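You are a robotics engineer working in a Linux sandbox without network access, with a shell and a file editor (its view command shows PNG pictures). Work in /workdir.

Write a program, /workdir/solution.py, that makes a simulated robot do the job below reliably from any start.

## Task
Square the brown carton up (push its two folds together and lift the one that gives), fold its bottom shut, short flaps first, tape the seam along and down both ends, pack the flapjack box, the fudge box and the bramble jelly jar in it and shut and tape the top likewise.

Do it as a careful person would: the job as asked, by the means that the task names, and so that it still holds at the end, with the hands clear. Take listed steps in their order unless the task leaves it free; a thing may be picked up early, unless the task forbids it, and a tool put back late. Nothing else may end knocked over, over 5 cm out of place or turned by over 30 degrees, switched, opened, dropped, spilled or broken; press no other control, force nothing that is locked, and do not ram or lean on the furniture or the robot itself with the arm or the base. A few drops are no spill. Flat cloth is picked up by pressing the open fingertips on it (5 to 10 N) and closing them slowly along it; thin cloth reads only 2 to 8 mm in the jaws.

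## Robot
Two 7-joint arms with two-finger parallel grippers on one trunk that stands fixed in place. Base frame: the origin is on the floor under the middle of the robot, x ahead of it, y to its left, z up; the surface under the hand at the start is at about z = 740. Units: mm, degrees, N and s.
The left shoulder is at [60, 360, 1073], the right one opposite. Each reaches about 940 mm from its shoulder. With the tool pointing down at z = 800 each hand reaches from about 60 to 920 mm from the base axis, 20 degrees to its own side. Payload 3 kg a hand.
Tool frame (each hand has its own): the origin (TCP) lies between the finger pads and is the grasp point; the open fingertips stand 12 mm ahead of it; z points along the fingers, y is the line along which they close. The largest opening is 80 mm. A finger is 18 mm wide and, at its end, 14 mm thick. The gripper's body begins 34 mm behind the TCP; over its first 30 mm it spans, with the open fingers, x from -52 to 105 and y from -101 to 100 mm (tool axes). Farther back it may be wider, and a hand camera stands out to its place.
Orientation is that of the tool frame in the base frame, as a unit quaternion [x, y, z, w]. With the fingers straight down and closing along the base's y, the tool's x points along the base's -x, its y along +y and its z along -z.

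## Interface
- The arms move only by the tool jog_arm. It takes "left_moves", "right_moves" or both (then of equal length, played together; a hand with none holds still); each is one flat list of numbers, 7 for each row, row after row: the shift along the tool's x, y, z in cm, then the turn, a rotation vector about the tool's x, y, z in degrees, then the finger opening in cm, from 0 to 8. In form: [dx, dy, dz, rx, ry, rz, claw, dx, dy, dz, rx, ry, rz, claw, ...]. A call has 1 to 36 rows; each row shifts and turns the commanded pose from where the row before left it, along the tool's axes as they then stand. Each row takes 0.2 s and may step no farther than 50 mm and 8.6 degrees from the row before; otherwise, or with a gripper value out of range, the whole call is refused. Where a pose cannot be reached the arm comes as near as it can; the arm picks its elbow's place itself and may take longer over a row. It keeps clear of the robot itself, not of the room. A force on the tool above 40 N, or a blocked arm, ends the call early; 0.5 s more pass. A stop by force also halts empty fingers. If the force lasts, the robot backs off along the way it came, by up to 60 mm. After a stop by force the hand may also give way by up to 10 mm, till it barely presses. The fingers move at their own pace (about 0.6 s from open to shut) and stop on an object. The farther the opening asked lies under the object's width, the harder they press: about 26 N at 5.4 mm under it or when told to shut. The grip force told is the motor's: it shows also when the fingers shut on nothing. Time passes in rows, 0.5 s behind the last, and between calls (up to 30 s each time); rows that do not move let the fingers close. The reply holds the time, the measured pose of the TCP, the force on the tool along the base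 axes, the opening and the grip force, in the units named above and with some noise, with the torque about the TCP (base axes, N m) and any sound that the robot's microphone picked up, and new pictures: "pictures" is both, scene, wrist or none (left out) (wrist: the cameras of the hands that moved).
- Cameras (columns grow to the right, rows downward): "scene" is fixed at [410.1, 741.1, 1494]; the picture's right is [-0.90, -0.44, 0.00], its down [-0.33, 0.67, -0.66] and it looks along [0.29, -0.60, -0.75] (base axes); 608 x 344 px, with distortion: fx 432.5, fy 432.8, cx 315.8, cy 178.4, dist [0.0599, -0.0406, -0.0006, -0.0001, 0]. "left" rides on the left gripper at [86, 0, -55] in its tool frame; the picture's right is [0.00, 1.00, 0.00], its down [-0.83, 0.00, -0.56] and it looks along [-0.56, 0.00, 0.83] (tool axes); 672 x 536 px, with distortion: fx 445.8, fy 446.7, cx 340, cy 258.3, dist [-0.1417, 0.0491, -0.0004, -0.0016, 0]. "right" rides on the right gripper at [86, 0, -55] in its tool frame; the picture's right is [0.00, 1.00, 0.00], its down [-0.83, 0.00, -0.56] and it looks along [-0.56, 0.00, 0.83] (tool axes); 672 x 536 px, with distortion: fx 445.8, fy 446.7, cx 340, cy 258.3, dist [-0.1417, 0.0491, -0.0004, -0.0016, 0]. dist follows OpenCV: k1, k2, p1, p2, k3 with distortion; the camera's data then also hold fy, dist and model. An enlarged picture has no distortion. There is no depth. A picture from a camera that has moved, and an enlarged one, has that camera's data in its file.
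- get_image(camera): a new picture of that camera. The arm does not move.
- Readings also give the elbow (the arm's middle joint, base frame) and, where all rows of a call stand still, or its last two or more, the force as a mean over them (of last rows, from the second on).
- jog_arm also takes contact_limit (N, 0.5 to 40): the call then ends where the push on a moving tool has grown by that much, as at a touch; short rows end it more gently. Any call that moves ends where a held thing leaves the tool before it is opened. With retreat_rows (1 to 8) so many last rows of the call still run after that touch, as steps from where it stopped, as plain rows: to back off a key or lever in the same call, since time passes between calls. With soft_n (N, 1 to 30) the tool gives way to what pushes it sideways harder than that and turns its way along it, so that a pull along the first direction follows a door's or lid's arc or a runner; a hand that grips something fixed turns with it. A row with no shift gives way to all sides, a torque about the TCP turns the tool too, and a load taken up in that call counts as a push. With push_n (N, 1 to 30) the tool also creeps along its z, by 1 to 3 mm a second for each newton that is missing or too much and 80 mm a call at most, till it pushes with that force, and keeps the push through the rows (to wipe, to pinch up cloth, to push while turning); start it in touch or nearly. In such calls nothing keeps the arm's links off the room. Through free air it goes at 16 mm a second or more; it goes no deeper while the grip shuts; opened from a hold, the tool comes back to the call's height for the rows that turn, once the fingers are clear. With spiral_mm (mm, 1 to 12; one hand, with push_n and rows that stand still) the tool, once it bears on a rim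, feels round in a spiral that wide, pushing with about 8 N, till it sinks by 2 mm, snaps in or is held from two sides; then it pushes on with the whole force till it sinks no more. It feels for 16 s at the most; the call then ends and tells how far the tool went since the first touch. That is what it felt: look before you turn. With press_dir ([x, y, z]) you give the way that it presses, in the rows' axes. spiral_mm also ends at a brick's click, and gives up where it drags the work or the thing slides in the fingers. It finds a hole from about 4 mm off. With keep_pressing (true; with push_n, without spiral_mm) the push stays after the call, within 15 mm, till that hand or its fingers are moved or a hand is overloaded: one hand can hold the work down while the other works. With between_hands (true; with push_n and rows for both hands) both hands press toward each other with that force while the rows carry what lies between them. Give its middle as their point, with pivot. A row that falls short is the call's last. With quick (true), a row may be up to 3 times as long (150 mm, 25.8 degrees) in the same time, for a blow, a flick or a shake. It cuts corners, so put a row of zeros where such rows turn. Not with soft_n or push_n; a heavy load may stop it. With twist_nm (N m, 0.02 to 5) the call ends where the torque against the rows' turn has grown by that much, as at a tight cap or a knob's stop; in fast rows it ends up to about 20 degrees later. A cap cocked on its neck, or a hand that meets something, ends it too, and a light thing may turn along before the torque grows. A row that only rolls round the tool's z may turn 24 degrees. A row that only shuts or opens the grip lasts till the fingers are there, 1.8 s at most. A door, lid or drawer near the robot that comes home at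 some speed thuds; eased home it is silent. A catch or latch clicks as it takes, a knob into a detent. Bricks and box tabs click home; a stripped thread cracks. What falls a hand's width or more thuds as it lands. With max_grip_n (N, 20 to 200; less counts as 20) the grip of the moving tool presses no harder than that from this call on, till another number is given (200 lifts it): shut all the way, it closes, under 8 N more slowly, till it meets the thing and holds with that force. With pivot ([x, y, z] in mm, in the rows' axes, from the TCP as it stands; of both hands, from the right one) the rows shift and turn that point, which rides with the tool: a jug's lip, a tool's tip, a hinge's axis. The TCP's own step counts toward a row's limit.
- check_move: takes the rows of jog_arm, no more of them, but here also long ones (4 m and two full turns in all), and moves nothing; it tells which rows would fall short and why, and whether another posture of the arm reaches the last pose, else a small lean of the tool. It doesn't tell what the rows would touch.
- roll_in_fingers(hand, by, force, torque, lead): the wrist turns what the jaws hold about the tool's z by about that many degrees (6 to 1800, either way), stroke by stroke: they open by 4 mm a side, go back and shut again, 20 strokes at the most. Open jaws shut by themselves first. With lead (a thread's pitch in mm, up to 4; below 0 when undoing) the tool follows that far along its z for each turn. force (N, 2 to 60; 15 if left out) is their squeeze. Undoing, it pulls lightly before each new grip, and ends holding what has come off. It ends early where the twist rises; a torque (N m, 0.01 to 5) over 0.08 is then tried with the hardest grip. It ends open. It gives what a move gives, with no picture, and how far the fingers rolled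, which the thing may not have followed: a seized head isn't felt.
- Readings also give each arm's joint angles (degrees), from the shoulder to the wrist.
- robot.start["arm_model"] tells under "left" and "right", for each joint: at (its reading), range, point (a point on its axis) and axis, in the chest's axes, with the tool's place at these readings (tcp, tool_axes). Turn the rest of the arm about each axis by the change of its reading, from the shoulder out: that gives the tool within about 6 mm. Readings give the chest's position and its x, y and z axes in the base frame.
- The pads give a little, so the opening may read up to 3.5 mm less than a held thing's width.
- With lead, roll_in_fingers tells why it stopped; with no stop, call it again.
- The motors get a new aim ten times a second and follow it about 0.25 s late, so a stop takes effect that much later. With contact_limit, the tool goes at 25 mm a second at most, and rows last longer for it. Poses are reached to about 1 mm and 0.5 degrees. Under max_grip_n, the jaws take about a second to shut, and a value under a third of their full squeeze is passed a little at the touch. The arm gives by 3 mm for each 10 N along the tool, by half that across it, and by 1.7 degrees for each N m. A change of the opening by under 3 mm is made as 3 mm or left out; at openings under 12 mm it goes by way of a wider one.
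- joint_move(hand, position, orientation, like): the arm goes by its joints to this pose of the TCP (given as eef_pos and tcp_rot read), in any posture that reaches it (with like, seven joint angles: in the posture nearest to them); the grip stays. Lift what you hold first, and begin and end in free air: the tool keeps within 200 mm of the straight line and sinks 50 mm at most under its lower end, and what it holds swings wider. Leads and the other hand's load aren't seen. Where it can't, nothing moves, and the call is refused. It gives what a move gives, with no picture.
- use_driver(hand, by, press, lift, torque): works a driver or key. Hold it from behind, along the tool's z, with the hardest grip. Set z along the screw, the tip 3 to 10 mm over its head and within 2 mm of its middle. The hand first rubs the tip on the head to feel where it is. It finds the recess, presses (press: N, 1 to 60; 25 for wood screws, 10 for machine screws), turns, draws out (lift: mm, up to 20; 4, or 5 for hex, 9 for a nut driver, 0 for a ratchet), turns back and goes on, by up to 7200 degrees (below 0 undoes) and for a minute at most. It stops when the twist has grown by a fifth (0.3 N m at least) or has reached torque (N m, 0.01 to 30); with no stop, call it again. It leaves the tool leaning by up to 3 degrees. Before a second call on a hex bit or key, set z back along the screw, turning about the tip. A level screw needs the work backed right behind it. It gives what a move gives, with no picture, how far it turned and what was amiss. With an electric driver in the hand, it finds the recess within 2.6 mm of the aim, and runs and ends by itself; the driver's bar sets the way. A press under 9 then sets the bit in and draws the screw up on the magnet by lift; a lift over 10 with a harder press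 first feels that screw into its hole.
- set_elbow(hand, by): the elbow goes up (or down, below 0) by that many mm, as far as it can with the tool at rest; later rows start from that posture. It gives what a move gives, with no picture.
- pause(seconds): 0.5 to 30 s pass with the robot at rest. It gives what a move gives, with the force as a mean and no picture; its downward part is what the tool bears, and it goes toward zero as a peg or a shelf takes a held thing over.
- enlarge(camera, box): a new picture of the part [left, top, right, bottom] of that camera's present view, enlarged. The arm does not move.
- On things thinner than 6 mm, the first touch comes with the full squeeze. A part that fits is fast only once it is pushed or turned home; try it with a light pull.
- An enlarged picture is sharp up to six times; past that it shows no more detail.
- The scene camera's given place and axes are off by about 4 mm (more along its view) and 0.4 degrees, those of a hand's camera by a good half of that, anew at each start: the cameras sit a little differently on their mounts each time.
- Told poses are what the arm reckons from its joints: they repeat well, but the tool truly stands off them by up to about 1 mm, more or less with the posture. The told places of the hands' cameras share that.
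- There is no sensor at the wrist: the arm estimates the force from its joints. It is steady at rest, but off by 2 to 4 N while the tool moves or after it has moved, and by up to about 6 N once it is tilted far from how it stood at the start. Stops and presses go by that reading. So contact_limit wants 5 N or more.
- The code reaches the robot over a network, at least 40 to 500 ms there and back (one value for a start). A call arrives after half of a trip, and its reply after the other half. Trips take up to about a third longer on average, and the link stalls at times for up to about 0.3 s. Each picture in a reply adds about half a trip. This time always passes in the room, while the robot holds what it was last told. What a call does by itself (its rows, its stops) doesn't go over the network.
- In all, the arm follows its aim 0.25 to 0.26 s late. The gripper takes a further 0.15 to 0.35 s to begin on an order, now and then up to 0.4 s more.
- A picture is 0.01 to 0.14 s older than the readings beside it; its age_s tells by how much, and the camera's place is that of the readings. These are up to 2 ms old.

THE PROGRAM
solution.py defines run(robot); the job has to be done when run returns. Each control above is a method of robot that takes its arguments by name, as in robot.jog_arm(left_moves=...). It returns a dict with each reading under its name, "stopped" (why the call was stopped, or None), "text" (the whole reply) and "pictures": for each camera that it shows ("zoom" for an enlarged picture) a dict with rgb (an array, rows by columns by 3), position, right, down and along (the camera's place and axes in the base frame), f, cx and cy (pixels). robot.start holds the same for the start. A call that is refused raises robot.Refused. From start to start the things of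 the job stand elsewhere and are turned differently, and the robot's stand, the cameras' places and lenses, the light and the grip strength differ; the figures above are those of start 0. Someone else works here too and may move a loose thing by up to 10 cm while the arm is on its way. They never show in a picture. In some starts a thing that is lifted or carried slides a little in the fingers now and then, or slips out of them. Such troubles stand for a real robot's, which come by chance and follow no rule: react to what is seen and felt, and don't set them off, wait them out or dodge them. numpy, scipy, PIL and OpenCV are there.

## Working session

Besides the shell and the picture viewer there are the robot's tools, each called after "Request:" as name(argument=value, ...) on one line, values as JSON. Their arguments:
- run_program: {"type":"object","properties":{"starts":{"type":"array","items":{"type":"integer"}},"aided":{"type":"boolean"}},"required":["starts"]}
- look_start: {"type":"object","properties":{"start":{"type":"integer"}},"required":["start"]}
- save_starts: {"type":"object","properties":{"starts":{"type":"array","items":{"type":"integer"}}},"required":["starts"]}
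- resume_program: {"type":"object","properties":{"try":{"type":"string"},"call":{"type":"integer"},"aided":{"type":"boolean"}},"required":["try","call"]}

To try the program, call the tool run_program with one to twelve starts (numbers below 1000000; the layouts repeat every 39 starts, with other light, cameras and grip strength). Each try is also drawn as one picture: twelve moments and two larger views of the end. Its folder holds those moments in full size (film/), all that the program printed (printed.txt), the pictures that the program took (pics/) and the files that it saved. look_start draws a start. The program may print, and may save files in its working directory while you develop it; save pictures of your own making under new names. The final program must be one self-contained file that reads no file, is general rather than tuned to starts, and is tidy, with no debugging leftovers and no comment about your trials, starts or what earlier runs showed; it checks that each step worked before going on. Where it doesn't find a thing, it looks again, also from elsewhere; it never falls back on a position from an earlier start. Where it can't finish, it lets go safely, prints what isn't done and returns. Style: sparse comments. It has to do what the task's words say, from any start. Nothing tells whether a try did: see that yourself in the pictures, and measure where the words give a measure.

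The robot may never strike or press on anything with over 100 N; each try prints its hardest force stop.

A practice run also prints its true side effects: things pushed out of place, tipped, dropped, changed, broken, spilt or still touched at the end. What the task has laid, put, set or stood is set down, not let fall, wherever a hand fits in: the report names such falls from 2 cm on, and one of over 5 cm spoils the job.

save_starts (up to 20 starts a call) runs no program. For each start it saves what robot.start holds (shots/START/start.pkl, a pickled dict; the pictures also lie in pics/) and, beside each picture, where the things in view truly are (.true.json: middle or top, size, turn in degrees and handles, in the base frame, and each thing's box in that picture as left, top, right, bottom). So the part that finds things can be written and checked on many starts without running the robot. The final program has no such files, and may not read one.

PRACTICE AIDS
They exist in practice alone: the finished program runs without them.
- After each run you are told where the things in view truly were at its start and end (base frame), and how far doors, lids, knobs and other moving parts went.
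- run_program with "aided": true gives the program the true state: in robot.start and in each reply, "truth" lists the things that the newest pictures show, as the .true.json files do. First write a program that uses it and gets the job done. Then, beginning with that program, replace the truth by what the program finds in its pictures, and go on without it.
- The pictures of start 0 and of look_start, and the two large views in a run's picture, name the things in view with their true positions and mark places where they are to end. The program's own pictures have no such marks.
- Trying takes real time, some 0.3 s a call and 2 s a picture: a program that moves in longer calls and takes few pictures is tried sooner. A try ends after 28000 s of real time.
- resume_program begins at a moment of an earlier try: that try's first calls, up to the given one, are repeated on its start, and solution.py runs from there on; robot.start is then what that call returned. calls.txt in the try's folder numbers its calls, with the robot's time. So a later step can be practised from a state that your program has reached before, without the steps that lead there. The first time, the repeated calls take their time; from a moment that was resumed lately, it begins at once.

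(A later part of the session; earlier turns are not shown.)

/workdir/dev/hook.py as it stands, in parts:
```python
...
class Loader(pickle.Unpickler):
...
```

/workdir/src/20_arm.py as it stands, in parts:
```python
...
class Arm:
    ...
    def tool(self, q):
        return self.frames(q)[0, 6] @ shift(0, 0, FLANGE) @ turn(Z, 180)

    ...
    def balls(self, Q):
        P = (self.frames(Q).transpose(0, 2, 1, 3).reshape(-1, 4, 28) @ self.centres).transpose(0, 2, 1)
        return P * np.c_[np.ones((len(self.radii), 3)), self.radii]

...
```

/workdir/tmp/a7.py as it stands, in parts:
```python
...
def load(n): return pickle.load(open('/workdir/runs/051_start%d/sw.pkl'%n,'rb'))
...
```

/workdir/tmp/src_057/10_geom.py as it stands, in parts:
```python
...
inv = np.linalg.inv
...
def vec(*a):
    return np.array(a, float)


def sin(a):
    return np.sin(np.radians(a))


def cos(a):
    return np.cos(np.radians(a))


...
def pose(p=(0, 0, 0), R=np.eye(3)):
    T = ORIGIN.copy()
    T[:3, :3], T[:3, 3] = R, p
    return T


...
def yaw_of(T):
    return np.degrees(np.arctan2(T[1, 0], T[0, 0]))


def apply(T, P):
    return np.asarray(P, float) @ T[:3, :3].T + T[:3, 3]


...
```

```bash
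cd /workdir; cat src/35_things.py; cat dev/lg.sh dev/sm.sh; cat dev/off.py
```

```text
# The things. A thing's pose lies on the board under its middle; its form holds what else is to be found about it.

# The carton: inner half length and half width, half heights of the walls, flap length, card thickness.
LENGTH, WIDTH, LONG_WALL, SHORT_WALL, FLAP, CARD = 115, 80, 50.5, 47, 80, 3.5
# The angles of the long and the short flaps.
OPEN, SPREAD, TUCKED, AJAR, SHUT = (0, 0), (-60, 0), (-60, 64), (44, 70), (90, 90)
BOARD_LEVEL, BOARD_SIZE = 752, (338, 797, 12)
ROLLER_RADIUS = 12


class Thing:
    pose, form, doubt, views = None, (), (), ()
    # For finding it: the colours that tell nothing, the rim round its outline, and the steps of a search.
    neutral, rim, step, yaws = (), 4, 50, (-25, 0, 25)
    slopes, watchers = (25, 45), HANDS

    def parts(self, T, form):
        raise NotImplementedError

    def marks(self, T, form):
        """The parts that show in the thing's colours."""
        return self.parts(T, form)

    def seeds(self, centre, reach):
        xs, ys = (np.arange(-(r // self.step), r // self.step + 1) * self.step for r in reach)
        return [centre @ planar(x, y, a) for x in xs for y in ys for a in self.yaws]

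    def guesses(self, inset):
        """The forms that it may have so far inside the board's edge, each with its doubt; the likeliest first."""
        return [(self.form, self.doubt)]

    def solids(self):
        return [] if self.pose is None else self.parts(self.pose, self.form)


class Board(Thing):
    name, colours, neutral, height, range, rim = 'packing board', ['blue'], ['navy'], 0, 500, 12

    def parts(self, T, form):
        x, y, z = BOARD_SIZE
        return [Box(T, (-x / 2, -y / 2, -z), (x / 2, y / 2, 0))]

    def inset(self, T):
        return np.inf if self.pose is None else (vec(*BOARD_SIZE) / 2 - np.abs(apply(inv(self.pose), T[:3, 3])))[:2].min()


class Flat(Thing):
    """The carton as it comes; its pose is under the crease between the two walls that lie below."""
    name, colours, neutral, height, range, rim = 'flat carton', ['brown'], ['beige'], 0, 450, 24

    def parts(self, T, form):
        x = LONG_WALL + FLAP
        return [Box(T, (-x, -2 * WIDTH, 0), (x, 2 * LENGTH, 2 * CARD))]

    def marks(self, T, form):
        gape = 2 * WIDTH * sin(2)
        panels = [(0, 0, 0, LENGTH, LONG_WALL), (-2 * WIDTH, gape, -2, WIDTH, SHORT_WALL),
                  (-2 * WIDTH, CARD + gape, 0, LENGTH, LONG_WALL), (2 * (LENGTH - WIDTH), CARD + gape, -2, WIDTH, SHORT_WALL)]
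        return [Box(T @ shift(0, y, z) @ turn(X, slope), (-x, inset, 0), (x, 2 * half - inset, CARD))
                for y, z, slope, half, high in panels for x, inset in ((high, 0), (high + FLAP, 3))]


class Carton(Thing):
    """Its form: the shear, then the angles of the flaps that are up (or far, while it lies)."""
    name, colours, neutral, range, slopes, rim = 'carton', ['brown', 'orange'], ['beige'], 400, (48, 35), 12

    def becomes(self, up, down=None, lying=False):
        self.up, self.down, self.lying, self.views = up, down or self.down, lying, ()
        self.height = LENGTH + CARD if lying else LONG_WALL + (CARD if self.down == SHUT else FLAP)
        self.form = (self.form[0] if len(self.form) else 0, *up, *up)
        self.doubt = (4, *[.1 if angle >= 88 else 2 if angle == 0 else 10 for angle in up + up])

    @property
    def frame(self):
        return self.pose @ shift(0, 0, self.height)

    def parts(self, T, form):
        shear, walls, ups, downs = form[0], [], [], []
        T = T @ shift(0, 0, self.height) @ (turn(Y, 90) @ turn(Z, -shear) if self.lying else ORIGIN)
        for k, angle in enumerate(form[1:]):
            side = T @ turn(Z, 180 * (k // 2))
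            if k % 2:
                wall, half, high = side @ planar(LENGTH, 0, shear - 90), WIDTH, SHORT_WALL
            else:
                wall, half, high = side @ shift(-WIDTH * sin(shear), WIDTH * cos(shear), 0), LENGTH, LONG_WALL
            walls.append(Box(wall, (-half, 0, -high), (half, CARD, high)))
            for flaps, end, a in ((ups, wall, angle), (downs, wall @ turn(Y, 180), self.down[k % 2])):
                flaps.append(Box(end @ shift(0, 0, high) @ turn(X, a), (3 - half, 0, 0), (half - 3, CARD, FLAP)))
        return walls + ups + downs

    def solids(self):
        x, y, z = LENGTH + CARD, WIDTH + CARD, LONG_WALL + FLAP
        if self.lying:
            return [Box(self.frame, (-z, -y, -x), (z, y, x))]
        return [Box(self.frame, (-x, -y, -self.height), (x, y, LONG_WALL + CARD))] + super().solids()[4:8]


class Gun(Thing):
    name, colours, height, range, step, watchers = 'tape gun', ['navy'], 29, 320, 25, ['right']

    def parts(self, T, form):
        T = T @ shift(0, 0, self.height)
        return [Can(T @ shift(35, 10, 0), 52.5, -24, 24), Box(T, (-153, -28, -15), (-25, -6, 15)),
                Can(T @ shift(141.5, -50.5, 0), 12, -26, 26)]

    def marks(self, T, form):
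        T = T @ shift(0, 0, self.height)
        return [Can(T @ shift(36, 9.2, 0), 36.8, 24.6, 25.6), Box(T, (-151.5, -27.8, -14.6), (-24.2, -7.9, 14.1))]


class Good(Thing):
    """Its form: its two tilts and how much higher it stands."""
    form, doubt, range, lying = (0, 0, 0), (.1, .1, .1), 260, False
    neutral, step, yaws = ['grey', 'beige'], 30, (-45, 0, 45, 90)

    def __init__(self, name, colour, *size):
        self.name, self.colours, self.size, self.height = name, [colour], vec(*size), size[2] / 2

    def middle(self, T, form):
        return T @ shift(0, 0, self.height + form[2]) @ turn(X, form[0]) @ turn(Y, form[1])

    def parts(self, T, form):
        return [Box(self.middle(T, form), -self.size / 2, self.size / 2)]

    def guesses(self, inset):
        return [((0, 0, 0), self.doubt)] + [((tilt, 0, -3), (10, 10, 5)) for tilt in (-12, 12) if inset < 12]


class Jar(Good):
    """Of a standing jar the lid is sought, of a lying one the jelly too."""
    step = 20

    def lies(self, lying):
        self.lying, self.colours, self.yaws = (True, ['red', 'pink'], Good.yaws) if lying else (False, ['red'], (0,))
        return self

    def parts(self, T, form):
        return [Can(self.middle(T, form), self.size[0] / 2, -self.height, self.height)]

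    def lid(self, T, form):
        return [Can(self.middle(T, form), 24.3, self.height - 11.3, self.height - .6)]

    def marks(self, T, form):
        return [Can(self.middle(T, form), 24.3, 5 - self.height, self.height - .6)] if self.lying else self.lid(T, form)

    def guesses(self, inset):
        z = (self.size[0] / 2 - self.height) * self.lying - BOARD_SIZE[2] * (inset < -8)
        return [((0, 90 * self.lying, z), self.doubt)]
# lg.sh RUN_DIR FROM_CALL TO_CALL: the log without the planner's lines
awk -v a=$2 -v b=${3:-9999} '/^[0-9]+ /{n=$1} /^  ! /{n=$2} n>=a&&n<=b' runs/$1/log.txt | grep -v "ready\|station" | sed 's/ ba([^)]*)//; s/ e(/(/g; s/ F(/F(/g' | cut -c1-${4:-170}
# sm.sh RUNDIR: only the oddities of a log
f=runs/$1/log.txt
awk '/^==/{step=$2" "$3; next} /ready|station|squaring/{next} /heard/&&!/thud|crack/{next}
 / e[0-9]+ /{bad=($1=="NO"); if(match($0,/err\([^)]*\)/)){split(substr($0,RSTART+4,RLENGTH-5),e,","); if(e[1]*e[1]+e[2]*e[2]>12||e[3]*e[3]>9) bad=1} if(match($0,/moved [0-9]+/)&&substr($0,RSTART+6,RLENGTH-6)+0>27) bad=1; if(bad) print step": "$0; next}
 /^[0-9]+ [0-9]+s /&&!/TROUBLE|deeper/{next} {print step": "$0}' $f | sed "s/ l e(.*//; s/  */ /g; s/'//g; s/np.int64//g" | cut -c1-${2:-190} | head -${3:-22}; cat runs/$1/printed.txt | cut -c1-150
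# offline: loads src + hook loader.  ev(run,k) -> event dict ; pic(run,'v127_left') -> rgb
import glob,os,sys,pickle,time
os.makedirs('/workdir/tmp/dry_off',exist_ok=True); os.chdir('/workdir/tmp/dry_off')
for f in sorted(glob.glob('/workdir/src/*.py'))+['/workdir/dev/hook.py']: exec(compile(open(f).read(),f,'exec'))
DEV['cameras']=collections.defaultdict(Camera)
_lv=load_view
def load_view(file,name):
    if not os.path.exists(file): file='/workdir/runs/%s/ev/%s'%(DEV['run'],os.path.basename(file))
    return _lv(file,name)
def evs(run): return sorted(glob.glob('/workdir/runs/%s/ev/e*.pkl'%run))
def ev(run,k):
    DEV['run']=run; DEV['cameras']=collections.defaultdict(Camera)
    f=k if isinstance(k,str) else glob.glob('/workdir/runs/%s/ev/e*_%03d.pkl'%(run,k))[0]
    e=Loader(open(f,'rb')).load()
    for n,(c,s) in e['cameras'].items(): DEV['cameras'][n].cast,DEV['cameras'][n].slip=c,s
    return e
def pic(run,name):
    p,_=Loader(open('/workdir/runs/%s/ev/%s.pkl'%(run,name),'rb')).load(); return cv2.imdecode(p['png'],1)
def rgb_of(v): return cv2.imdecode(Loader(open(v.file,'rb')).load()[0]['png'],1)
def sheet(ims,cols,scale,out='/workdir/tmp/a.png'):
    ims=[cv2.resize(i,(int(672*scale),int(536*scale)),interpolation=cv2.INTER_AREA) for i in ims]
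    ims+=[ims[0]*0]*(-len(ims)%cols)
    cv2.imwrite(out,np.vstack([np.hstack(ims[i:i+cols]) for i in range(0,len(ims),cols)])[...,::-1])
class FB:
    def __init__(s): s.notes=[]
    def note(s,*a): s.notes.append(' '.join(map(str,a)))
```

```bash
cd /workdir; sh dev/lg.sh 059_start84 270 282 230; echo ...; sh dev/lg.sh 059_start93 222 232 230
```

```text
277 630s tape gun 21.8 40.9 l(1,0,1)F(1,-2,-3) r(-1,0,0)F(-1,1,-6) | br(-57,87,52) -20.0 90 bbf=90 btf=44 fbf=90 ftf=43 lbf=90 ltf=86 lw=90 rbf=90 rtf=87 rw=90
277 630s slant 74 l(1,0,1)F(1,-2,-3) r(-1,0,0)F(-1,1,-6) | br(-57,87,52) -20.0 90 bbf=90 btf=44 fbf=90 ftf=43 lbf=90 ltf=86 lw=90 rbf=90 rtf=87 rw=90
  ! 278 swerve right (48,11,-45,111,8,75,-4) (23,32,-18,99,127,80,67) (20,38,-32,76,65,113,30) other (-32,-43,56,148,53,59,-65)
  ! 278 jog_arm stopped in row 10 (right hand): the arm was blocked; the commanded pose is now the measured one {'the right wrist leant on something, up to 11 N': ''}
278 634s TROUBLE a move was stopped in row 10 (right hand): the arm was blocked l(0,0,1)F(0,-3,-4) r(0,0,0)F(-3,2,-6) | br(-57,87,52) -20.0 90 bbf=90 btf=44 fbf=90 ftf=43 lbf=90 ltf=86 lw=90 rbf=90 rtf=87 rw=90
  ! 279 jog_arm  {'the right wrist leant on something, up to 5 N': ''}
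  ! 280 jog_arm stopped in row 3 (right hand): the arm was blocked; the commanded pose is now the measured one {'the right wrist leant on something, up to 18 N': ''}
  ! 281 jog_arm  {'the right wrist leant on something, up to 10 N': ''}
...
223 572s placed l(1,-1,0)F(2,-2,-1) r(0,-1,1)F(2,0,-3) | br(-36,87,52) -19.0 90 bbf=90 btf=-59 fbf=90 ftf=-59 lbf=90 lw=89 rbf=90 rw=89
    224 e46 shows [np.int64(5564)]   
== 16 fold_short_flaps call 224 real 1102 cpu 171
    228 e47 confirm carton 3.3 0.6 0.82 243 3.4 241 err(-2.5,-1.9,0.3)  
  ! 230 swerve left (40,-6,-7,152,40,29,84) (38,17,-6,134,51,27,72) (13,8,18,140,38,29,84) other (72,42,-51,101,65,52,84)
  ! 230 jog_arm stopped in row 12 (right hand): the force on the tool passed its limit at 48 N (the readings are from after th {}
230 589s TROUBLE a move was stopped in row 12 (right hand): the force on the tool passed its limit at 48 N (the readings are from after the stop) l(0,0,0)F(-2,-2,2) r(0,0,0)F(6,0,-1) | br(-73,70,52) -6.0 90 bbf=90 btf=-59 fbf=90 f
    NO 236 e48 confirm carton 5.0 2.2 0.14 40 84.9 40 err(-47.5,27.0,-13.7)  
    NO 240 e49 find carton [None] err(-64.8,200.0,14.3)  (0,-62,2,-59,2)
    refused it found no way there; nothing moved
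    refused it found no way there; nothing moved
    NO 248 e50 find carton [None] err(-38.4,233.0,-20.7)  (0,-62,2,-59,2)
    NO 252 e51 find carton [None] err(34.1,258.5,-20.7)  (0,-62,2,-59,2)
```

```bash
cd /workdir; awk '/^[0-9]+ /{n=$1} /^  ! /{n=$2} n>=264&&n<=279' runs/059_start84/log.txt | cut -c1-200; echo; awk '/^[0-9]+ /{n=$1} /^  ! /{n=$2} n>=222&&n<=230' runs/059_start93/log.txt | cut -c1-250; grep -n "station" runs/059_start93/log.txt | head; cat dev/hook.py | head -150
```

```text
267 612s rest l e(0,0,1) F(2,-2,-5) r e(0,-1,0) F(-3,0,-1) | br(-57,87,52) ba(-109,-69,52) -20.0 90 bbf=90 btf=45 fbf=90 ftf=43 lbf=90 ltf=87 lw=90 rbf=90 rtf=87 rw=90
== 18 tape call 267 real 1176 cpu 216
    ready 0 [1.0] [('r',)]
    269 e56 find tape gun ['0.6 0.91 118'] err(0.1,1.1,0.4)  
    ready 0 [1.0] [('r',)]
    272 e57 confirm tape gun 0.6 1.2 1.00 71 0.8 69 err(0.0,1.0,0.4)  
277 630s tape gun 21.8 40.9 l e(1,0,1) F(1,-2,-3) r e(-1,0,0) F(-1,1,-6) | br(-57,87,52) ba(-109,-69,52) -20.0 90 bbf=90 btf=44 fbf=90 ftf=43 lbf=90 ltf=86 lw=90 rbf=90 rtf=87 rw=90
277 630s slant 74 l e(1,0,1) F(1,-2,-3) r e(-1,0,0) F(-1,1,-6) | br(-57,87,52) ba(-109,-69,52) -20.0 90 bbf=90 btf=44 fbf=90 ftf=43 lbf=90 ltf=86 lw=90 rbf=90 rtf=87 rw=90
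    ready 0 [0.66] [('r',), ('l',)]
  ! 278 swerve right (48,11,-45,111,8,75,-4) (23,32,-18,99,127,80,67) (20,38,-32,76,65,113,30) other (-32,-43,56,148,53,59,-65)
  ! 278 jog_arm stopped in row 10 (right hand): the arm was blocked; the commanded pose is now the measured one {'the right wrist leant on something, up to 11 N': ''}
278 634s TROUBLE a move was stopped in row 10 (right hand): the arm was blocked l e(0,0,1) F(0,-3,-4) r e(0,0,0) F(-3,2,-6) | br(-57,87,52) ba(-109,-69,52) -20.0 90 bbf=90 btf=44 fbf=90 ftf=43 lbf=90 
  ! 279 jog_arm  {'the right wrist leant on something, up to 5 N': ''}

223 572s placed l e(1,-1,0) F(2,-2,-1) r e(0,-1,1) F(2,0,-3) | br(-36,87,52) ba(-87,-68,52) -19.0 90 bbf=90 btf=-59 fbf=90 ftf=-59 lbf=90 lw=89 rbf=90 rw=89
    224 e46 shows [np.int64(5564)]   
== 16 fold_short_flaps call 224 real 1102 cpu 171
    ready 0 [0.3] [('l',), ('r', '(65,48,-57,84,64,69,89)')]
    228 e47 confirm carton 3.3 0.6 0.82 243 3.4 241 err(-2.5,-1.9,0.3)  
  ! 230 swerve left (40,-6,-7,152,40,29,84) (38,17,-6,134,51,27,72) (13,8,18,140,38,29,84) other (72,42,-51,101,65,52,84)
  ! 230 jog_arm stopped in row 12 (right hand): the force on the tool passed its limit at 48 N (the readings are from after th {}
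230 589s TROUBLE a move was stopped in row 12 (right hand): the force on the tool passed its limit at 48 N (the readings are from after the stop) l e(0,0,0) F(-2,-2,2) r e(0,0,0) F(6,0,-1) | br(-73,70,52) ba(-87,-93,52) -6.0 90 bbf=90 btf=-59 fbf=90 
    ready 0 [0.26] [('l',), ('r',)]
    NO 236 e48 confirm carton 5.0 2.2 0.14 40 84.9 40 err(-47.5,27.0,-13.7)  
    ready 0 [1.0] [('l',)]
    ready 0 [1.0] [('r', '(64,-23,-33,148,-11,39,-16)')]
    NO 240 e49 find carton [None] err(-64.8,200.0,14.3)  (0,-62,2,-59,2)
    ready 0 [1.0] [('l',)]
    ready 2 [0.0, 0.3, 0.99] [('r', '(120,15,-108,124,32,61,-94)')]
    refused it found no way there; nothing moved
    refused it found no way there; nothing moved
    NO 248 e50 find carton [None] err(-38.4,233.0,-20.7)  (0,-62,2,-59,2)
    ready 0 [1.0] [('l',)]
    ready 0 [1.0] [('r',)]
    NO 252 e51 find carton [None] err(34.1,258.5,-20.7)  (0,-62,2,-59,2)
14:== 1 choose_station call 12 real 132 cpu 12
15:    station (-60,10,0) -18 0 0.66

# ---------------------------------------------------------------- dev hooks
import os, pickle, time, re
np.set_printoptions(precision=1, suppress=True, linewidth=200)
LOG=open('log.txt','w'); os.makedirs('ev',exist_ok=True); os.makedirs('st',exist_ok=True)
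def log(*a): print(*a,file=LOG,flush=True)
def ii(v): return '('+','.join('%d'%round(float(a)) for a in v)+')'
DRY='tmp/dry' in os.getcwd()
TR={}; DEV={'n':0,'job':None,'t0':time.time(),'last':time.time(),'limit':4800,'bias':{h:np.zeros(3) for h in HANDS},'cpu':0,'ev':0,'fresh':set()}
def take(r):
    t=r.get('truth')
    if t:
        things=t['things'] if isinstance(t,dict) else t
        for a in things: TR[a['name'].replace('brown carton ','')]=a
        DEV['fresh']={a['name'] for a in things}
def in_hand(b,name):
    j=DEV['job']
    if DRY or not j or not j.held or not TR: DEV['ih']=None; return
    h,th,_=j.held; t=[v for k,v in TR.items() if k.endswith(th.name)]
    if not t or not any(n.endswith(th.name) for n in DEV['fresh']): return
    P=np.array([apply(inv(b.measured(h)),p) for p in [t[0]['centre']]+list(t[0].get('handles',[]))[:1]])
    if DEV.get('ih') is None or DEV['ih'].shape!=P.shape: DEV['ih']=P
    elif np.abs(P-DEV['ih']).max()>4: log('  ! %d SLID'%DEV['n'],th.name,[ii(p) for p in P-DEV['ih']]); DEV['ih']=P
_call=Bot.call
def call(self,name,**kw):
    DEV['n']+=1; DEV['cpu']+=time.time()-DEV['last']; DEV['last']=None
    q0={h:self.joints(h) for h in HANDS}; T0=dict(self.aim)
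    try: r=_call(self,name,**kw)
    finally: DEV['last']=time.time()
    take(r); in_hand(self,name)
    if DEV['n']>1300 or time.time()-DEV['t0']>DEV['limit']: log('WATCHDOG calls/time'); os._exit(1)
    if name=='jog_arm' and not DRY:
        for h in HANDS:
            if h+'_moves' in kw:
                q,T=q0[h],T0[h]
                for m in np.reshape(kw[h+'_moves'],(-1,7)): T=T@pose(m[:3]*10,cv2.Rodrigues(np.radians(m[3:6]))[0]); q=self.arm[h].solve(q,T,2)[0][0]
                if np.abs(self.joints(h)-q).max()>12: log('  ! %d swerve'%DEV['n'],h,ii(q0[h]),ii(q),ii(self.joints(h)),'other',ii(self.joints(OTHER[h])))
    if name=='joint_move' and np.abs(self.joints(kw['hand'])-kw['like']).max()>12: log('  ! %d other posture'%DEV['n'],kw['hand'],ii(kw['like']),ii(self.joints(kw['hand'])))
    std=('time','eef_pos','tcp_rot','contact_force','wrist_torque','gripper_width','grasp_force','joint angles','elbow','chest','text','pictures','truth','stopped','arm_model','joints allow','so far','mean force','taken')
    extra={k:v for k,v in r.items() if not any(t in k for t in std)}
    if r.get('stopped') or extra: log('  !',DEV['n'],name,(r.get('stopped') or '')[:110],str(extra)[:300])
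    return r
Bot.call=call
class Loader(pickle.Unpickler):
    def persistent_load(self,name): return globals()[name] if isinstance(name,str) else load_view(*name)
class Dumper(pickle.Pickler):
    def persistent_id(self,o):
        if isinstance(o,View): return (o.file,o.name)
        return o.__name__ if isinstance(o,type) and globals().get(o.__name__) is o and o.__module__==Job.__module__ else None
def dump(o,name):
    if not DRY:
        with open(name,'wb') as f: Dumper(f).dump(o)
def load_view(file,name):
    p,hidden=Loader(open(file,'rb')).load(); p['rgb']=cv2.imdecode(p.pop('png'),1)
    v=View.__new__(View); _view_init(v,p,DEV['cameras'][name],hidden); v.file,v.name=file,name; return v
_view_init=View.__init__
def view_init(self,picture,camera,hidden):
    _view_init(self,picture,camera,hidden)
    self.name=[k for k,c in DEV['cameras'].items() if c is camera][0]; self.file=os.path.abspath('ev/v%03d_%s.pkl'%(DEV['n'],self.name))
    p=dict(picture); p['png']=cv2.imencode('.png',p.pop('rgb'))[1]; dump((p,hidden),self.file)
View.__init__=view_init
def tplanar(name,z=752,dyaw=0):
    t=[v for k,v in TR.items() if k.endswith(name)][0]; return planar(*t['centre'][:2],t['yaw']+dyaw,z)
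def t_pose(j,th):
    if th is j.board: return tplanar('packing board',dyaw=90),()
    if th is j.flat: return tplanar('brown carton',dyaw=90)@shift(0,-115,0),()
    if th is j.gun: return tplanar('tape gun'),()
    if th is j.carton:
        f,bk=vec(*TR['brown carton']['centre']),vec(*TR['back wall']['centre']); exp=th.pose
        if th.lying: d=vec(*TR['front top flap']['centre'])-TR['front bottom flap']['centre'] if abs(TR.get('front bottom flap',{}).get('now',0))<20 else (f-bk)@turn(Z,90)[:3,:3]; a=np.degrees(np.arctan2(d[1],d[0]))
        else: a=TR['brown carton']['yaw']
        return planar(*(f+bk)[:2]/2,yaw_of(exp)+wrap(a-yaw_of(exp),180),752),th.form
    t=TR[th.name]; B=j.board.pose; T=planar(*t['centre'][:2],t['yaw'],752); dz=t['centre'][2]-752-th.height; tilt=t.get('tilt',0)
    if tilt>45: return planar(*t['centre'][:2],yaw_of(B)+100,752),(0,90,dz)
    if isinstance(th,Jar): return shift(T[:3,3]),(0,0,0)
    a=Rotation.from_matrix((inv(T)@turn(B[:3,0],-tilt)@T)[:3,:3]).as_euler('XYZ',degrees=True)
    return T,(a[0],a[1],dz)
def error(th):
    try: T,form=t_pose(DEV['job'],th); D=inv(T)@th.pose
    except Exception: return None,''
    return (T,form),'err(%.1f,%.1f,%.1f)'%(D[0,3],D[1,3],0 if isinstance(th,Jar) and not th.lying else wrap(yaw_of(D),180))
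def spy(name):
    inner=getattr(Eyes,name)
    def outer(self,thing,*a):
        before=copy.copy(thing); DEV['ev']+=1; k=DEV['ev']; DEV['notes']=[]
        r=inner(self,thing,*a); notes=DEV.pop('notes'); truth,e=error(thing) if name in('find','unmoved') and thing.pose is not None else (None,'')
        dump(dict(kind=name,thing=before,args=a,result=r,after=thing,truth=truth,TR=TR,board=self.board,cameras={k:(c.cast,c.slip) for k,c in self.cameras.items()}),'ev/e%03d_%03d.pkl'%(DEV['n'],k))
        moved='moved %d'%apart(before.pose,thing.pose,1) if before.pose is not None and apart(before.pose,thing.pose,1)>6 else ''
        log('    %s%d e%d'%('' if (not np.any(r) if name=='stayed' else np.all(r)) else 'NO ',DEV['n'],k),*notes,e,moved,ii(thing.form) if name=='find' and len(thing.form) else ii(r) if name=='stayed' else '')
        return r
    setattr(Eyes,name,outer)
def note(self,tag):
    b=self.bot; c=TR.get('brown carton',{}); Bi=inv(self.board.pose) if self.board.pose is not None else ORIGIN; F={h:vec(*b.now[h+'_contact_force']) for h in HANDS}
    if tag in('tare','come'): DEV['bias']=F
    if tag in('tare','above','aside','round','off','let go','leave','steady'): return
    if tag.startswith('survey'): tag+=' board %s flat %s'%(error(self.board)[1],error(self.flat)[1])
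    s=' '.join('%s e%s F%s'%(h[0],ii(b.measured(h)[:3,3]-b.aim[h][:3,3]),ii(F[h]-DEV['bias'][h])) for h in HANDS)
    w=' '.join('%s%s'%(n[:2],ii(apply(Bi,TR[n]['centre']))) for n in ('brown carton','back wall') if n in TR)
    log(DEV['n'],'%.0fs'%b.now['time'],tag,s,'|',w,c.get('yaw'),c.get('tilt'),' '.join(''.join(w[0] for w in n.split())+'=%.0f'%t['now'] for n,t in sorted(TR.items()) if 'now' in t and abs(t['now'])>1 and n!='back wall'))
Job.note=note
Bot.note=lambda self,*a: DEV['notes'].extend(a) if 'notes' in DEV else log('   ',*a)
_persist=Job.persist
def persist(self,step):
    b=self.bot; name=getattr(step,'__name__','pack'); DEV['step']=DEV.get('step',-1)+1
    if DEV['step']<DEV.get('skip',0): return
    log('== %d %s call %d real %.0f cpu %.0f'%(DEV['step'],name,DEV['n'],time.time()-DEV['t0'],DEV['cpu']))
    dump((DEV['n'],DEV['step'],b.aim,b.opening,TR,{k:v for k,v in self.__dict__.items() if k not in('bot','eyes')},{k:(c.cast,c.slip) for k,c in self.eyes.cameras.items()}),'st/%d.pkl'%DEV['step'])
    return _persist(self,step)
Job.persist=persist
def start(robot,res=None):
    j=Job(robot); DEV['job']=j; DEV['cameras']=j.eyes.cameras
    for name in('find','unmoved','stayed','taped','shows'): spy(name)
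    if res:
        DEV['n'],DEV['skip'],j.bot.aim,j.bot.opening,T,d,cams=Loader(open('/workdir/runs/%s/st/%d.pkl'%res,'rb')).load(); TR.update(T); j.__dict__.update(d); j.eyes.board=j.board
        for k,(cast,slip) in cams.items(): j.eyes.cameras[k].cast,j.eyes.cameras[k].slip=cast,slip
    take(robot.start)
    return j
def watchdog():
    while True:
        time.sleep(5); last=DEV['last']
        if last and time.time()-last>600: log('WATCHDOG compute'); os._exit(1)
def run(robot):
    import threading; threading.Thread(target=watchdog,daemon=True).start()
    try: experiment(robot)
    except Exception:
        import traceback; log(*[l for l in traceback.format_exc().splitlines() if 'File' in l or l[:1] not in ' '][-6:])
    log('end call',DEV['n'],'real %.0f s cpu %.0f'%(time.time()-DEV['t0'],DEV['cpu']))
```

```bash
cd /workdir; ls runs/059_start93 runs/059_start93/film | head -50; sed -n 225,233p runs/059_start93/calls.txt | cut -c1-200; grep -h "swerve" runs/05[5-9]_*/log.txt | wc -l; for d in runs/057_* runs/059_*; do awk -v d=$d '/^==/{step=$2" "$3} /swerve/{print d, step, $0}' $d/log.txt; done | cut -c1-230
```

```text
runs/059_start93:
calls.txt
ev
film
film.png
log.txt
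pics
printed.txt
solution.py
st

runs/059_start93/film:
00_0s.png
01_61s.png
02_84s.png
03_131s.png
04_167s.png
05_209s.png
06_249s.png
07_311s.png
08_391s.png
09_492s.png
10_577s.png
11_702s.png
225 584.3 s jog_arm
226 589.2 s jog_arm
227 591.6 s jog_arm
228 593.9 s jog_arm
229 595.7 s jog_arm
230 597.8 s jog_arm
231 598.2 s get_image
232 598.8 s get_image
233 604.7 s jog_arm
17
runs/057_start103 8 tape   ! 118 swerve right (-97,23,139,157,131,63,-12) (-95,18,148,165,141,67,-48) (-83,21,136,164,140,64,-51) other (-61,68,84,135,-46,39,-51)
runs/057_start103 8 tape   ! 129 swerve right (-89,41,135,158,133,45,-8) (-100,-64,154,142,168,131,-2) (-85,18,123,163,133,72,-12) other (-132,44,131,141,-33,74,28)
runs/057_start111 3 square_up   ! 29 swerve right (56,47,-38,112,47,38,-101) (40,40,-17,113,82,42,-132) (58,45,-35,112,48,37,-99) other (-8,18,19,122,-9,41,-73)
runs/057_start94 3 square_up   ! 29 swerve left (16,50,1,85,-26,55,-56) (4,14,21,116,-8,44,-81) (-1,27,13,107,-9,46,-72) other (30,46,-13,100,21,36,-86)
runs/057_start94 3 square_up   ! 29 swerve right (28,52,-16,89,19,42,-87) (6,42,17,110,55,28,-122) (30,46,-13,100,21,36,-86) other (-1,27,13,107,-9,46,-72)
runs/057_start99 4 tip_over   ! 81 swerve right (144,77,-142,161,44,81,-34) (145,32,-153,166,83,49,-117) (124,42,-133,166,90,63,-118) other (-17,75,76,82,-22,46,-114)
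runs/059_start103 8 tape   ! 114 swerve right (72,53,-67,126,57,63,-38) (91,42,-99,121,37,85,-30) (80,48,-79,128,50,69,-35) other (-95,62,133,149,-42,70,8)
runs/059_start84 18 tape   ! 278 swerve right (48,11,-45,111,8,75,-4) (23,32,-18,99,127,80,67) (20,38,-32,76,65,113,30) other (-32,-43,56,148,53,59,-65)
runs/059_start84 18 tape   ! 297 swerve right (50,11,-46,110,8,75,-4) (23,32,-19,99,127,80,67) (19,39,-32,77,70,113,33) other (-31,-44,53,147,51,62,-64)
runs/059_start84 18 tape   ! 316 swerve right (49,11,-46,110,8,75,-4) (23,32,-19,99,127,80,67) (20,39,-32,75,66,114,31) other (-30,-46,50,146,49,64,-64)
runs/059_start93 16 fold_short_flaps   ! 230 swerve left (40,-6,-7,152,40,29,84) (38,17,-6,134,51,27,72) (13,8,18,140,38,29,84) other (72,42,-51,101,65,52,84)
runs/059_start95 8 tape   ! 105 swerve left (-95,-23,128,128,37,16,-13) (-139,-32,148,97,59,75,-124) (-130,-36,136,97,66,80,-126) other (34,26,-18,105,130,77,41)
```

```bash
cd /workdir; cat tmp/c1.py | head -30; cat > tmp/d1.py <<'E'
exec(open('/workdir/dev/off.py').read())
d=Loader(open('/workdir/runs/059_start84/st/18.pkl','rb'))
DEV['run']='059_start84'
n,step,aim,opening,T,D,cams=d.load()
B=D['board'].pose; print('board',B[:3,3],yaw_of(B)); print('carton',apply(inv(B),D['carton'].pose[:3,3]),yaw_of(inv(B)@D['carton'].pose))
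arm=Arm('right',vec(60,-360,1073))
for q in ((48,11,-45,111,8,75,-4),(20,38,-32,76,65,113,30),(19,39,-32,77,70,113,33),(23,32,-18,99,127,80,67)):
    q=vec(*q); P=arm.balls(q)[0]
    print(q, 'tool',apply(inv(B),arm.tool(q)[:3,3]), 'z',inv(B)[:3,:3]@arm.tool(q)[:3,2])
    print(np.c_[apply(inv(B),P[15:25,:3]),P[15:25,3]].round())
print(T.keys())
E
python3 tmp/d1.py; cat runs/059_start84/calls.txt | sed -n 276,282p
```

```text
import sys; sys.argv=['x','25']; __name__='lib'
exec(open('/workdir/dev/dry.py').read())
DEV['cameras']=collections.defaultdict(Camera)
load_view=lambda *a:None
j=start(Fake(25),('057_start103',8)); DEV['skip']=0
b=j.bot; arm=b.arm['right']; B=j.board.pose; gun=j.gun
print(ii(apply(inv(B),j.carton.pose[:3,3])),round(yaw_of(inv(B)@j.carton.pose)),'ease',j.taping_ease(j.carton.frame,j.carton,gun))
p=gun_path(gun.pose); q=vec(-92,-46,87,125,43,79,-33)
for T in dense({0:p[1:]+[p[2],shift(0,0,60)@p[0]]},40,8)[0][0]: q=arm.solve(q,T)[0][0]
print('lifted',ii(q))
Q={'right':q,'left':vec(-61,68,84,135,-46,39,-51)}
b.joints=lambda h:Q[h]
for h in HANDS: b.aim[h]=b.arm[h].tool(Q[h])
j.about.remove(gun); b.holds('right',[],GUN_BALLS)
plan=in_turns(taping_legs(j.carton.frame).values()); boxes=j.furniture()+j.solids(j.carton)
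print([('%.2f'%s,ii(t[0])) for s,t in arm.courses(plan['right'],boxes)][:5])
lasting=boxes+j.carton.solids()
print([('%.2f'%s,ii(t[0])) for s,t in arm.courses(plan['right'],lasting)][:5])
for w in b.ways('right',plan['right'],lasting,lasting): print('%.2f %.2f'%w[:2],[ii(s) for s in w.swings])
q=vec(-89,41,135,158,133,45,-8); P=arm.balls(q)[0]
print('end',[round(float((x.distance(P[:,:3].copy())-P[:,3]).min())) for x in lasting],gap_between(P[None,UPPER_BALLS],P[None,len(BALLS):],None), (lasting[0].distance(P[:,:3].copy())-P[:,3]).argmin(),(lasting[2].distance(P[:,:3].copy())-P[:,3]).argmin(),(lasting[6].distance(P[:,:3].copy())-P[:,3]).argmin())
board [630.2 -32.6 752. ] -0.9454979942488795
carton [-83.8   9.1   0. ] -18.822530957584064
[ 48.  11. -45. 111.   8.  75.  -4.] tool [ -30.2 -274.6  286.4] z [-0.2 -0.  -1. ]
[[-261. -273.  613.   56.]
 [-226. -223.  594.   46.]
 [-182. -193.  569.   36.]
 [-130. -187.  541.   40.]
 [ -68. -190.  507.   52.]
 [ -68. -242.  508.   52.]
 [ -67. -281.  508.   52.]
 [  26. -271.  522.   48.]
 [  15. -272.  473.   48.]
 [ -24. -272.  498.   50.]]
[ 20.  38. -32.  76.  65. 113.  30.] tool [  53.9 -174.8  327.9] z [-0.4  0.8 -0.5]
[[-134. -298.  549.   56.]
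 [ -79. -273.  569.   46.]
 [ -21. -263.  574.   36.]
 [  36. -272.  558.   40.]
 [ 100. -287.  534.   52.]
 [  81. -321.  499.   52.]
 [  67. -346.  473.   52.]
 [ 158. -357.  448.   48.]
 [ 137. -320.  423.   48.]
 [ 108. -336.  454.   50.]]
[ 19.  39. -32.  77.  70. 113.  33.] tool [  61.7 -175.5  324.3] z [-0.4  0.8 -0.4]
[[-129. -305.  538.   56.]
 [ -73. -285.  560.   46.]
 [ -15. -278.  564.   36.]
 [  42. -289.  547.   40.]
 [ 105. -306.  521.   52.]
 [  84. -336.  484.   52.]
 [  68. -358.  456.   52.]
 [ 158. -372.  428.   48.]
 [ 138. -331.  407.   48.]
 [ 108. -348.  437.   50.]]
[ 23.  32. -18.  99. 127.  80.  67.] tool [150.8 -69.7 352.1] z [0.4 0.9 0.2]
[[-163. -245.  507.   56.]
 [-103. -265.  517.   46.]
 [ -47. -277.  506.   36.]
 [   3. -279.  472.   40.]
 [  55. -277.  426.   52.]
 [  25. -255.  389.   52.]
 [   3. -239.  362.   52.]
 [  58. -287.  301.   48.]
 [  77. -242.  311.   48.]
 [  41. -249.  337.   50.]]
dict_keys(['brown carton', 'flapjack box', 'inside', 'fudge box', 'bramble jelly jar', 'back wall', 'back bottom flap', 'packing board', 'back top flap', 'front bottom flap', 'left wall', 'left bottom flap', 'front top flap', 'left top flap', 'blue tape gun', 'carton leaflet', 'right bottom flap', 'right top flap', 'right wall', 'mandarin', 'orange', 'apple'])
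276 633.8 s jog_arm
277 634.8 s jog_arm
278 635.9 s jog_arm
279 638.4 s jog_arm
280 640.6 s jog_arm
281 642.1 s jog_arm
282 643.3 s jog_arm
```

View /workdir/runs/059_start84/film.png

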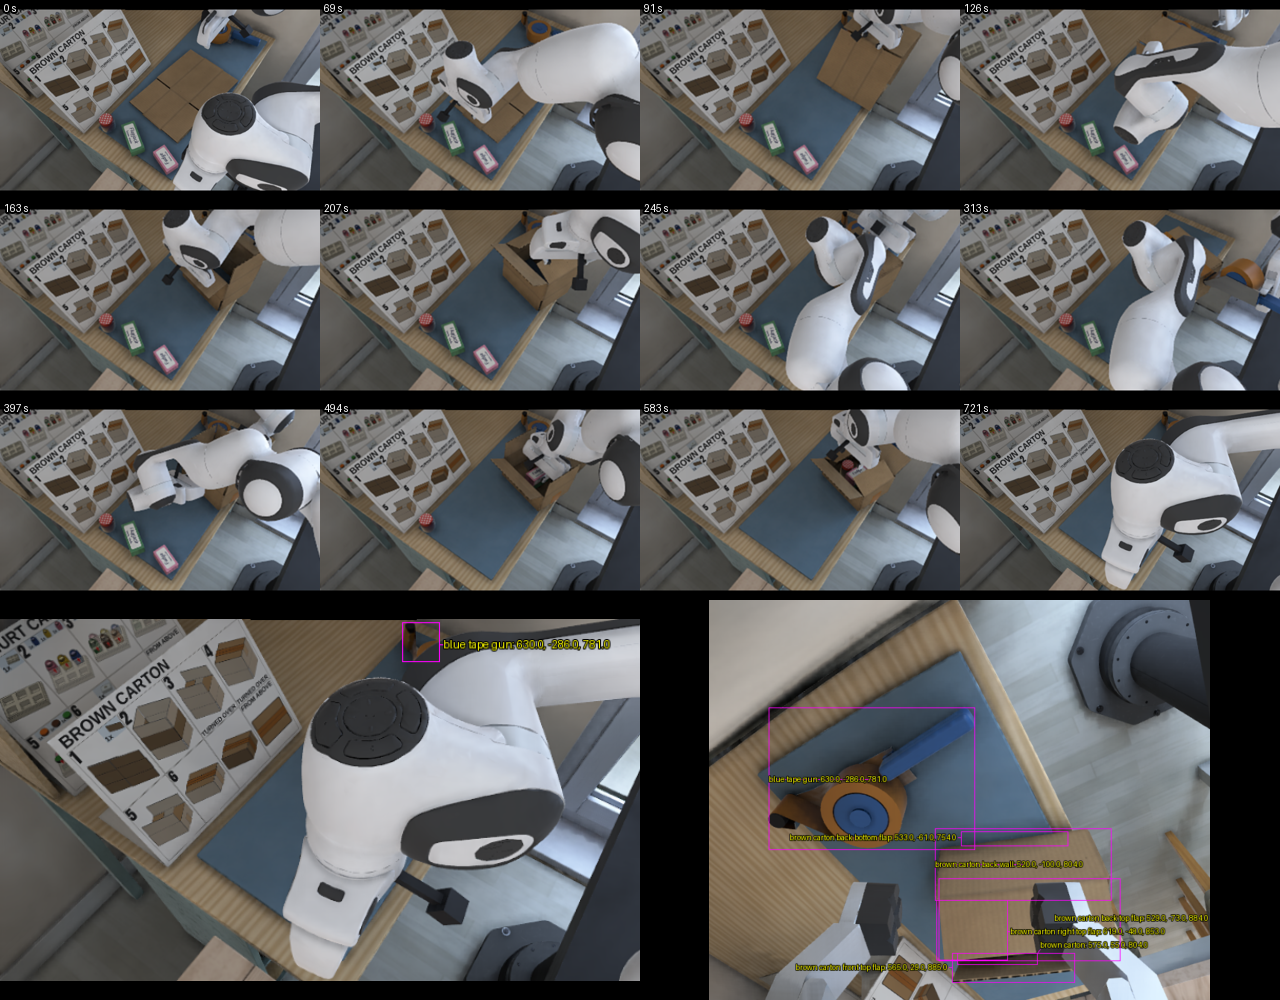

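```bash
cd /workdir; sed -n 1,22p runs/059_start84/log.txt | cut -c1-260; sed -n 8,13p runs/059_start84/calls.txt; cat > tmp/d2.py <<'E'
import json,glob,numpy as np
for n in range(39):
    T={}
    for f in glob.glob('/workdir/shots/%d/pics/*.true.json'%n):
        t=json.load(open(f)); t=t['things'] if isinstance(t,dict) else t
        for a in t: T[a['name']]=a
    b=T.get('packing board'); 
    if not b: print(n,'-'); continue
    a=np.radians(b['yaw']+90); R=np.array([[np.cos(a),np.sin(a)],[-np.sin(a),np.cos(a)]])
    f=lambda k:tuple((R@(np.array(T[k]['centre'][:2])-b['centre'][:2])).round().astype(int).tolist()) if k in T else None
    print(n,b['centre'][:2],b['yaw'],'gun',f('blue tape gun'),'leaf',f('carton leaflet'),'apple',f('apple'),[k for k in T if not any(s in k for s in('carton','box','jar','gun','board','apple','orange','mandarin','inside'))])
E
python3 tmp/d2.py
```

```text
== 0 survey call 0 real 0 cpu 0
    ready 1 [0.0, 1.0] [('l',)]
    ready 1 [0.07, 1.0] [('l',)]
    ready 0 [1.0] [('l',)]
    ready 0 [1.0] [('r',)]
    ready 0 [1.0] [('r',)]
    ready 0 [1.0] [('r',)]
  ! 11 jog_arm stopped in row 9 (right hand): the force on the tool passed its limit at 43 N (the readings are from after the {}
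    11 e1 find flat carton ['0.2 0.54 1053'] err(-4.7,-1.3,0.1) moved 7 
11 36s survey 0.75 0.82 board err(-0.9,-50.7,0.1) flat err(-0.4,0.2,0.3) l e(-1,0,0) F(-2,-1,1) r e(0,0,0) F(2,4,-1) | br(2,202,2) ba(-19,43,11) -99.0 0 lw=2 rw=2
    11 e2 find tape gun ['0.7 0.69 144'] err(-0.2,2.1,0.7)  
    11 e3 find flapjack box ['0.4 0.83 257'] err(0.8,0.7,-0.1)  (0,0,0)
    11 e4 find fudge box ['0.5 0.95 144'] err(-0.4,-0.7,-0.1)  (0,0,0)
    11 e5 find bramble jelly jar ['1.1 0.36 37', '1.0 0.28 50'] err(4.5,15.0,0.0)  (0,0,-12)
== 1 choose_station call 11 real 156 cpu 25
    station (-60,10,0) -18 0 0.09
    station (-60,10,0) -24 1 0.56
    station (-82,10,0) -18 4 0.66
== 2 make_room call 11 real 200 cpu 25
    room flapjack box 294
    room fudge box 259
    room bramble jelly jar 368
8 31.7 s get_image
9 33.5 s jog_arm
10 33.6 s get_image
11 36.4 s jog_arm
12 69.0 s jog_arm
13 71.2 s joint_move
0 [576.0, 16.0] -89.0 gun (3, -303) leaf None apple None []
1 [621.0, 8.0] -90.0 gun (6, -303) leaf None apple None ['fruit bowl']
2 -
3 -
4 [623.0, 23.0] -90.0 gun None leaf None apple (-225, 731) []
5 [625.0, 21.0] -91.0 gun None leaf None apple None []
6 [632.0, 17.0] -91.0 gun (4, -302) leaf None apple None []
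7 [570.0, -7.0] -90.0 gun (4, -303) leaf None apple None []
8 [723.0, 78.0] -89.0 gun (1, -303) leaf None apple None []
9 [682.0, 26.0] -90.0 gun (3, -303) leaf None apple (-234, 728) ['fruit bowl']
10 [722.0, 46.0] -90.0 gun (2, -303) leaf None apple None []
11 [622.0, 2.0] -90.0 gun (4, -303) leaf None apple None ['fruit bowl']
12 [577.0, 44.0] -90.0 gun (3, -303) leaf None apple None []
13 [679.0, 51.0] -90.0 gun (6, -303) leaf None apple None []
14 [518.0, -435.0] -135.0 gun (2, -303) leaf None apple None []
15 [629.0, 39.0] -90.0 gun (2, -303) leaf None apple None []
16 [731.0, 2.0] -90.0 gun (5, -303) leaf None apple None []
17 [730.0, 19.0] -90.0 gun (3, -303) leaf None apple None []
18 [630.0, 14.0] -90.0 gun None leaf None apple (-306, 760) []
19 [635.0, 45.0] -90.0 gun (5, -303) leaf None apple None []
20 [731.0, 21.0] -89.0 gun (4, -303) leaf None apple None []
21 [547.0, -419.0] -135.0 gun (2, -303) leaf None apple None []
22 [526.0, -431.0] -135.0 gun (4, -303) leaf None apple None []
23 [536.0, -429.0] -135.0 gun (3, -303) leaf None apple None []
24 [638.0, 2.0] -90.0 gun (2, -303) leaf None apple None []
25 [570.0, 3.0] -90.0 gun (3, -303) leaf None apple None []
26 [632.0, -2.0] -89.0 gun (3, -303) leaf None apple None []
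27 [730.0, 13.0] -89.0 gun (4, -303) leaf None apple None []
28 [572.0, 49.0] -90.0 gun (5, -303) leaf None apple None []
29 [634.0, 25.0] -91.0 gun (5, -303) leaf None apple (-323, 743) []
30 [632.0, 26.0] -90.0 gun (4, -303) leaf None apple (-234, 728) []
31 [535.0, -428.0] -135.0 gun (3, -303) leaf None apple None []
32 [723.0, 16.0] -90.0 gun (3, -303) leaf None apple (-299, 758) []
33 [632.0, 21.0] -91.0 gun None leaf None apple None []
34 [629.0, 34.0] -89.0 gun (6, -302) leaf None apple (-218, 724) []
35 [676.0, 60.0] -89.0 gun (3, -303) leaf None apple (-216, 698) ['fruit bowl']
36 [626.0, 3.0] -89.0 gun (4, -303) leaf None apple None []
37 [676.0, -14.0] -90.0 gun (5, -303) leaf None apple None []
38 [540.0, -410.0] -135.0 gun None leaf None apple (-224, 712) []
```

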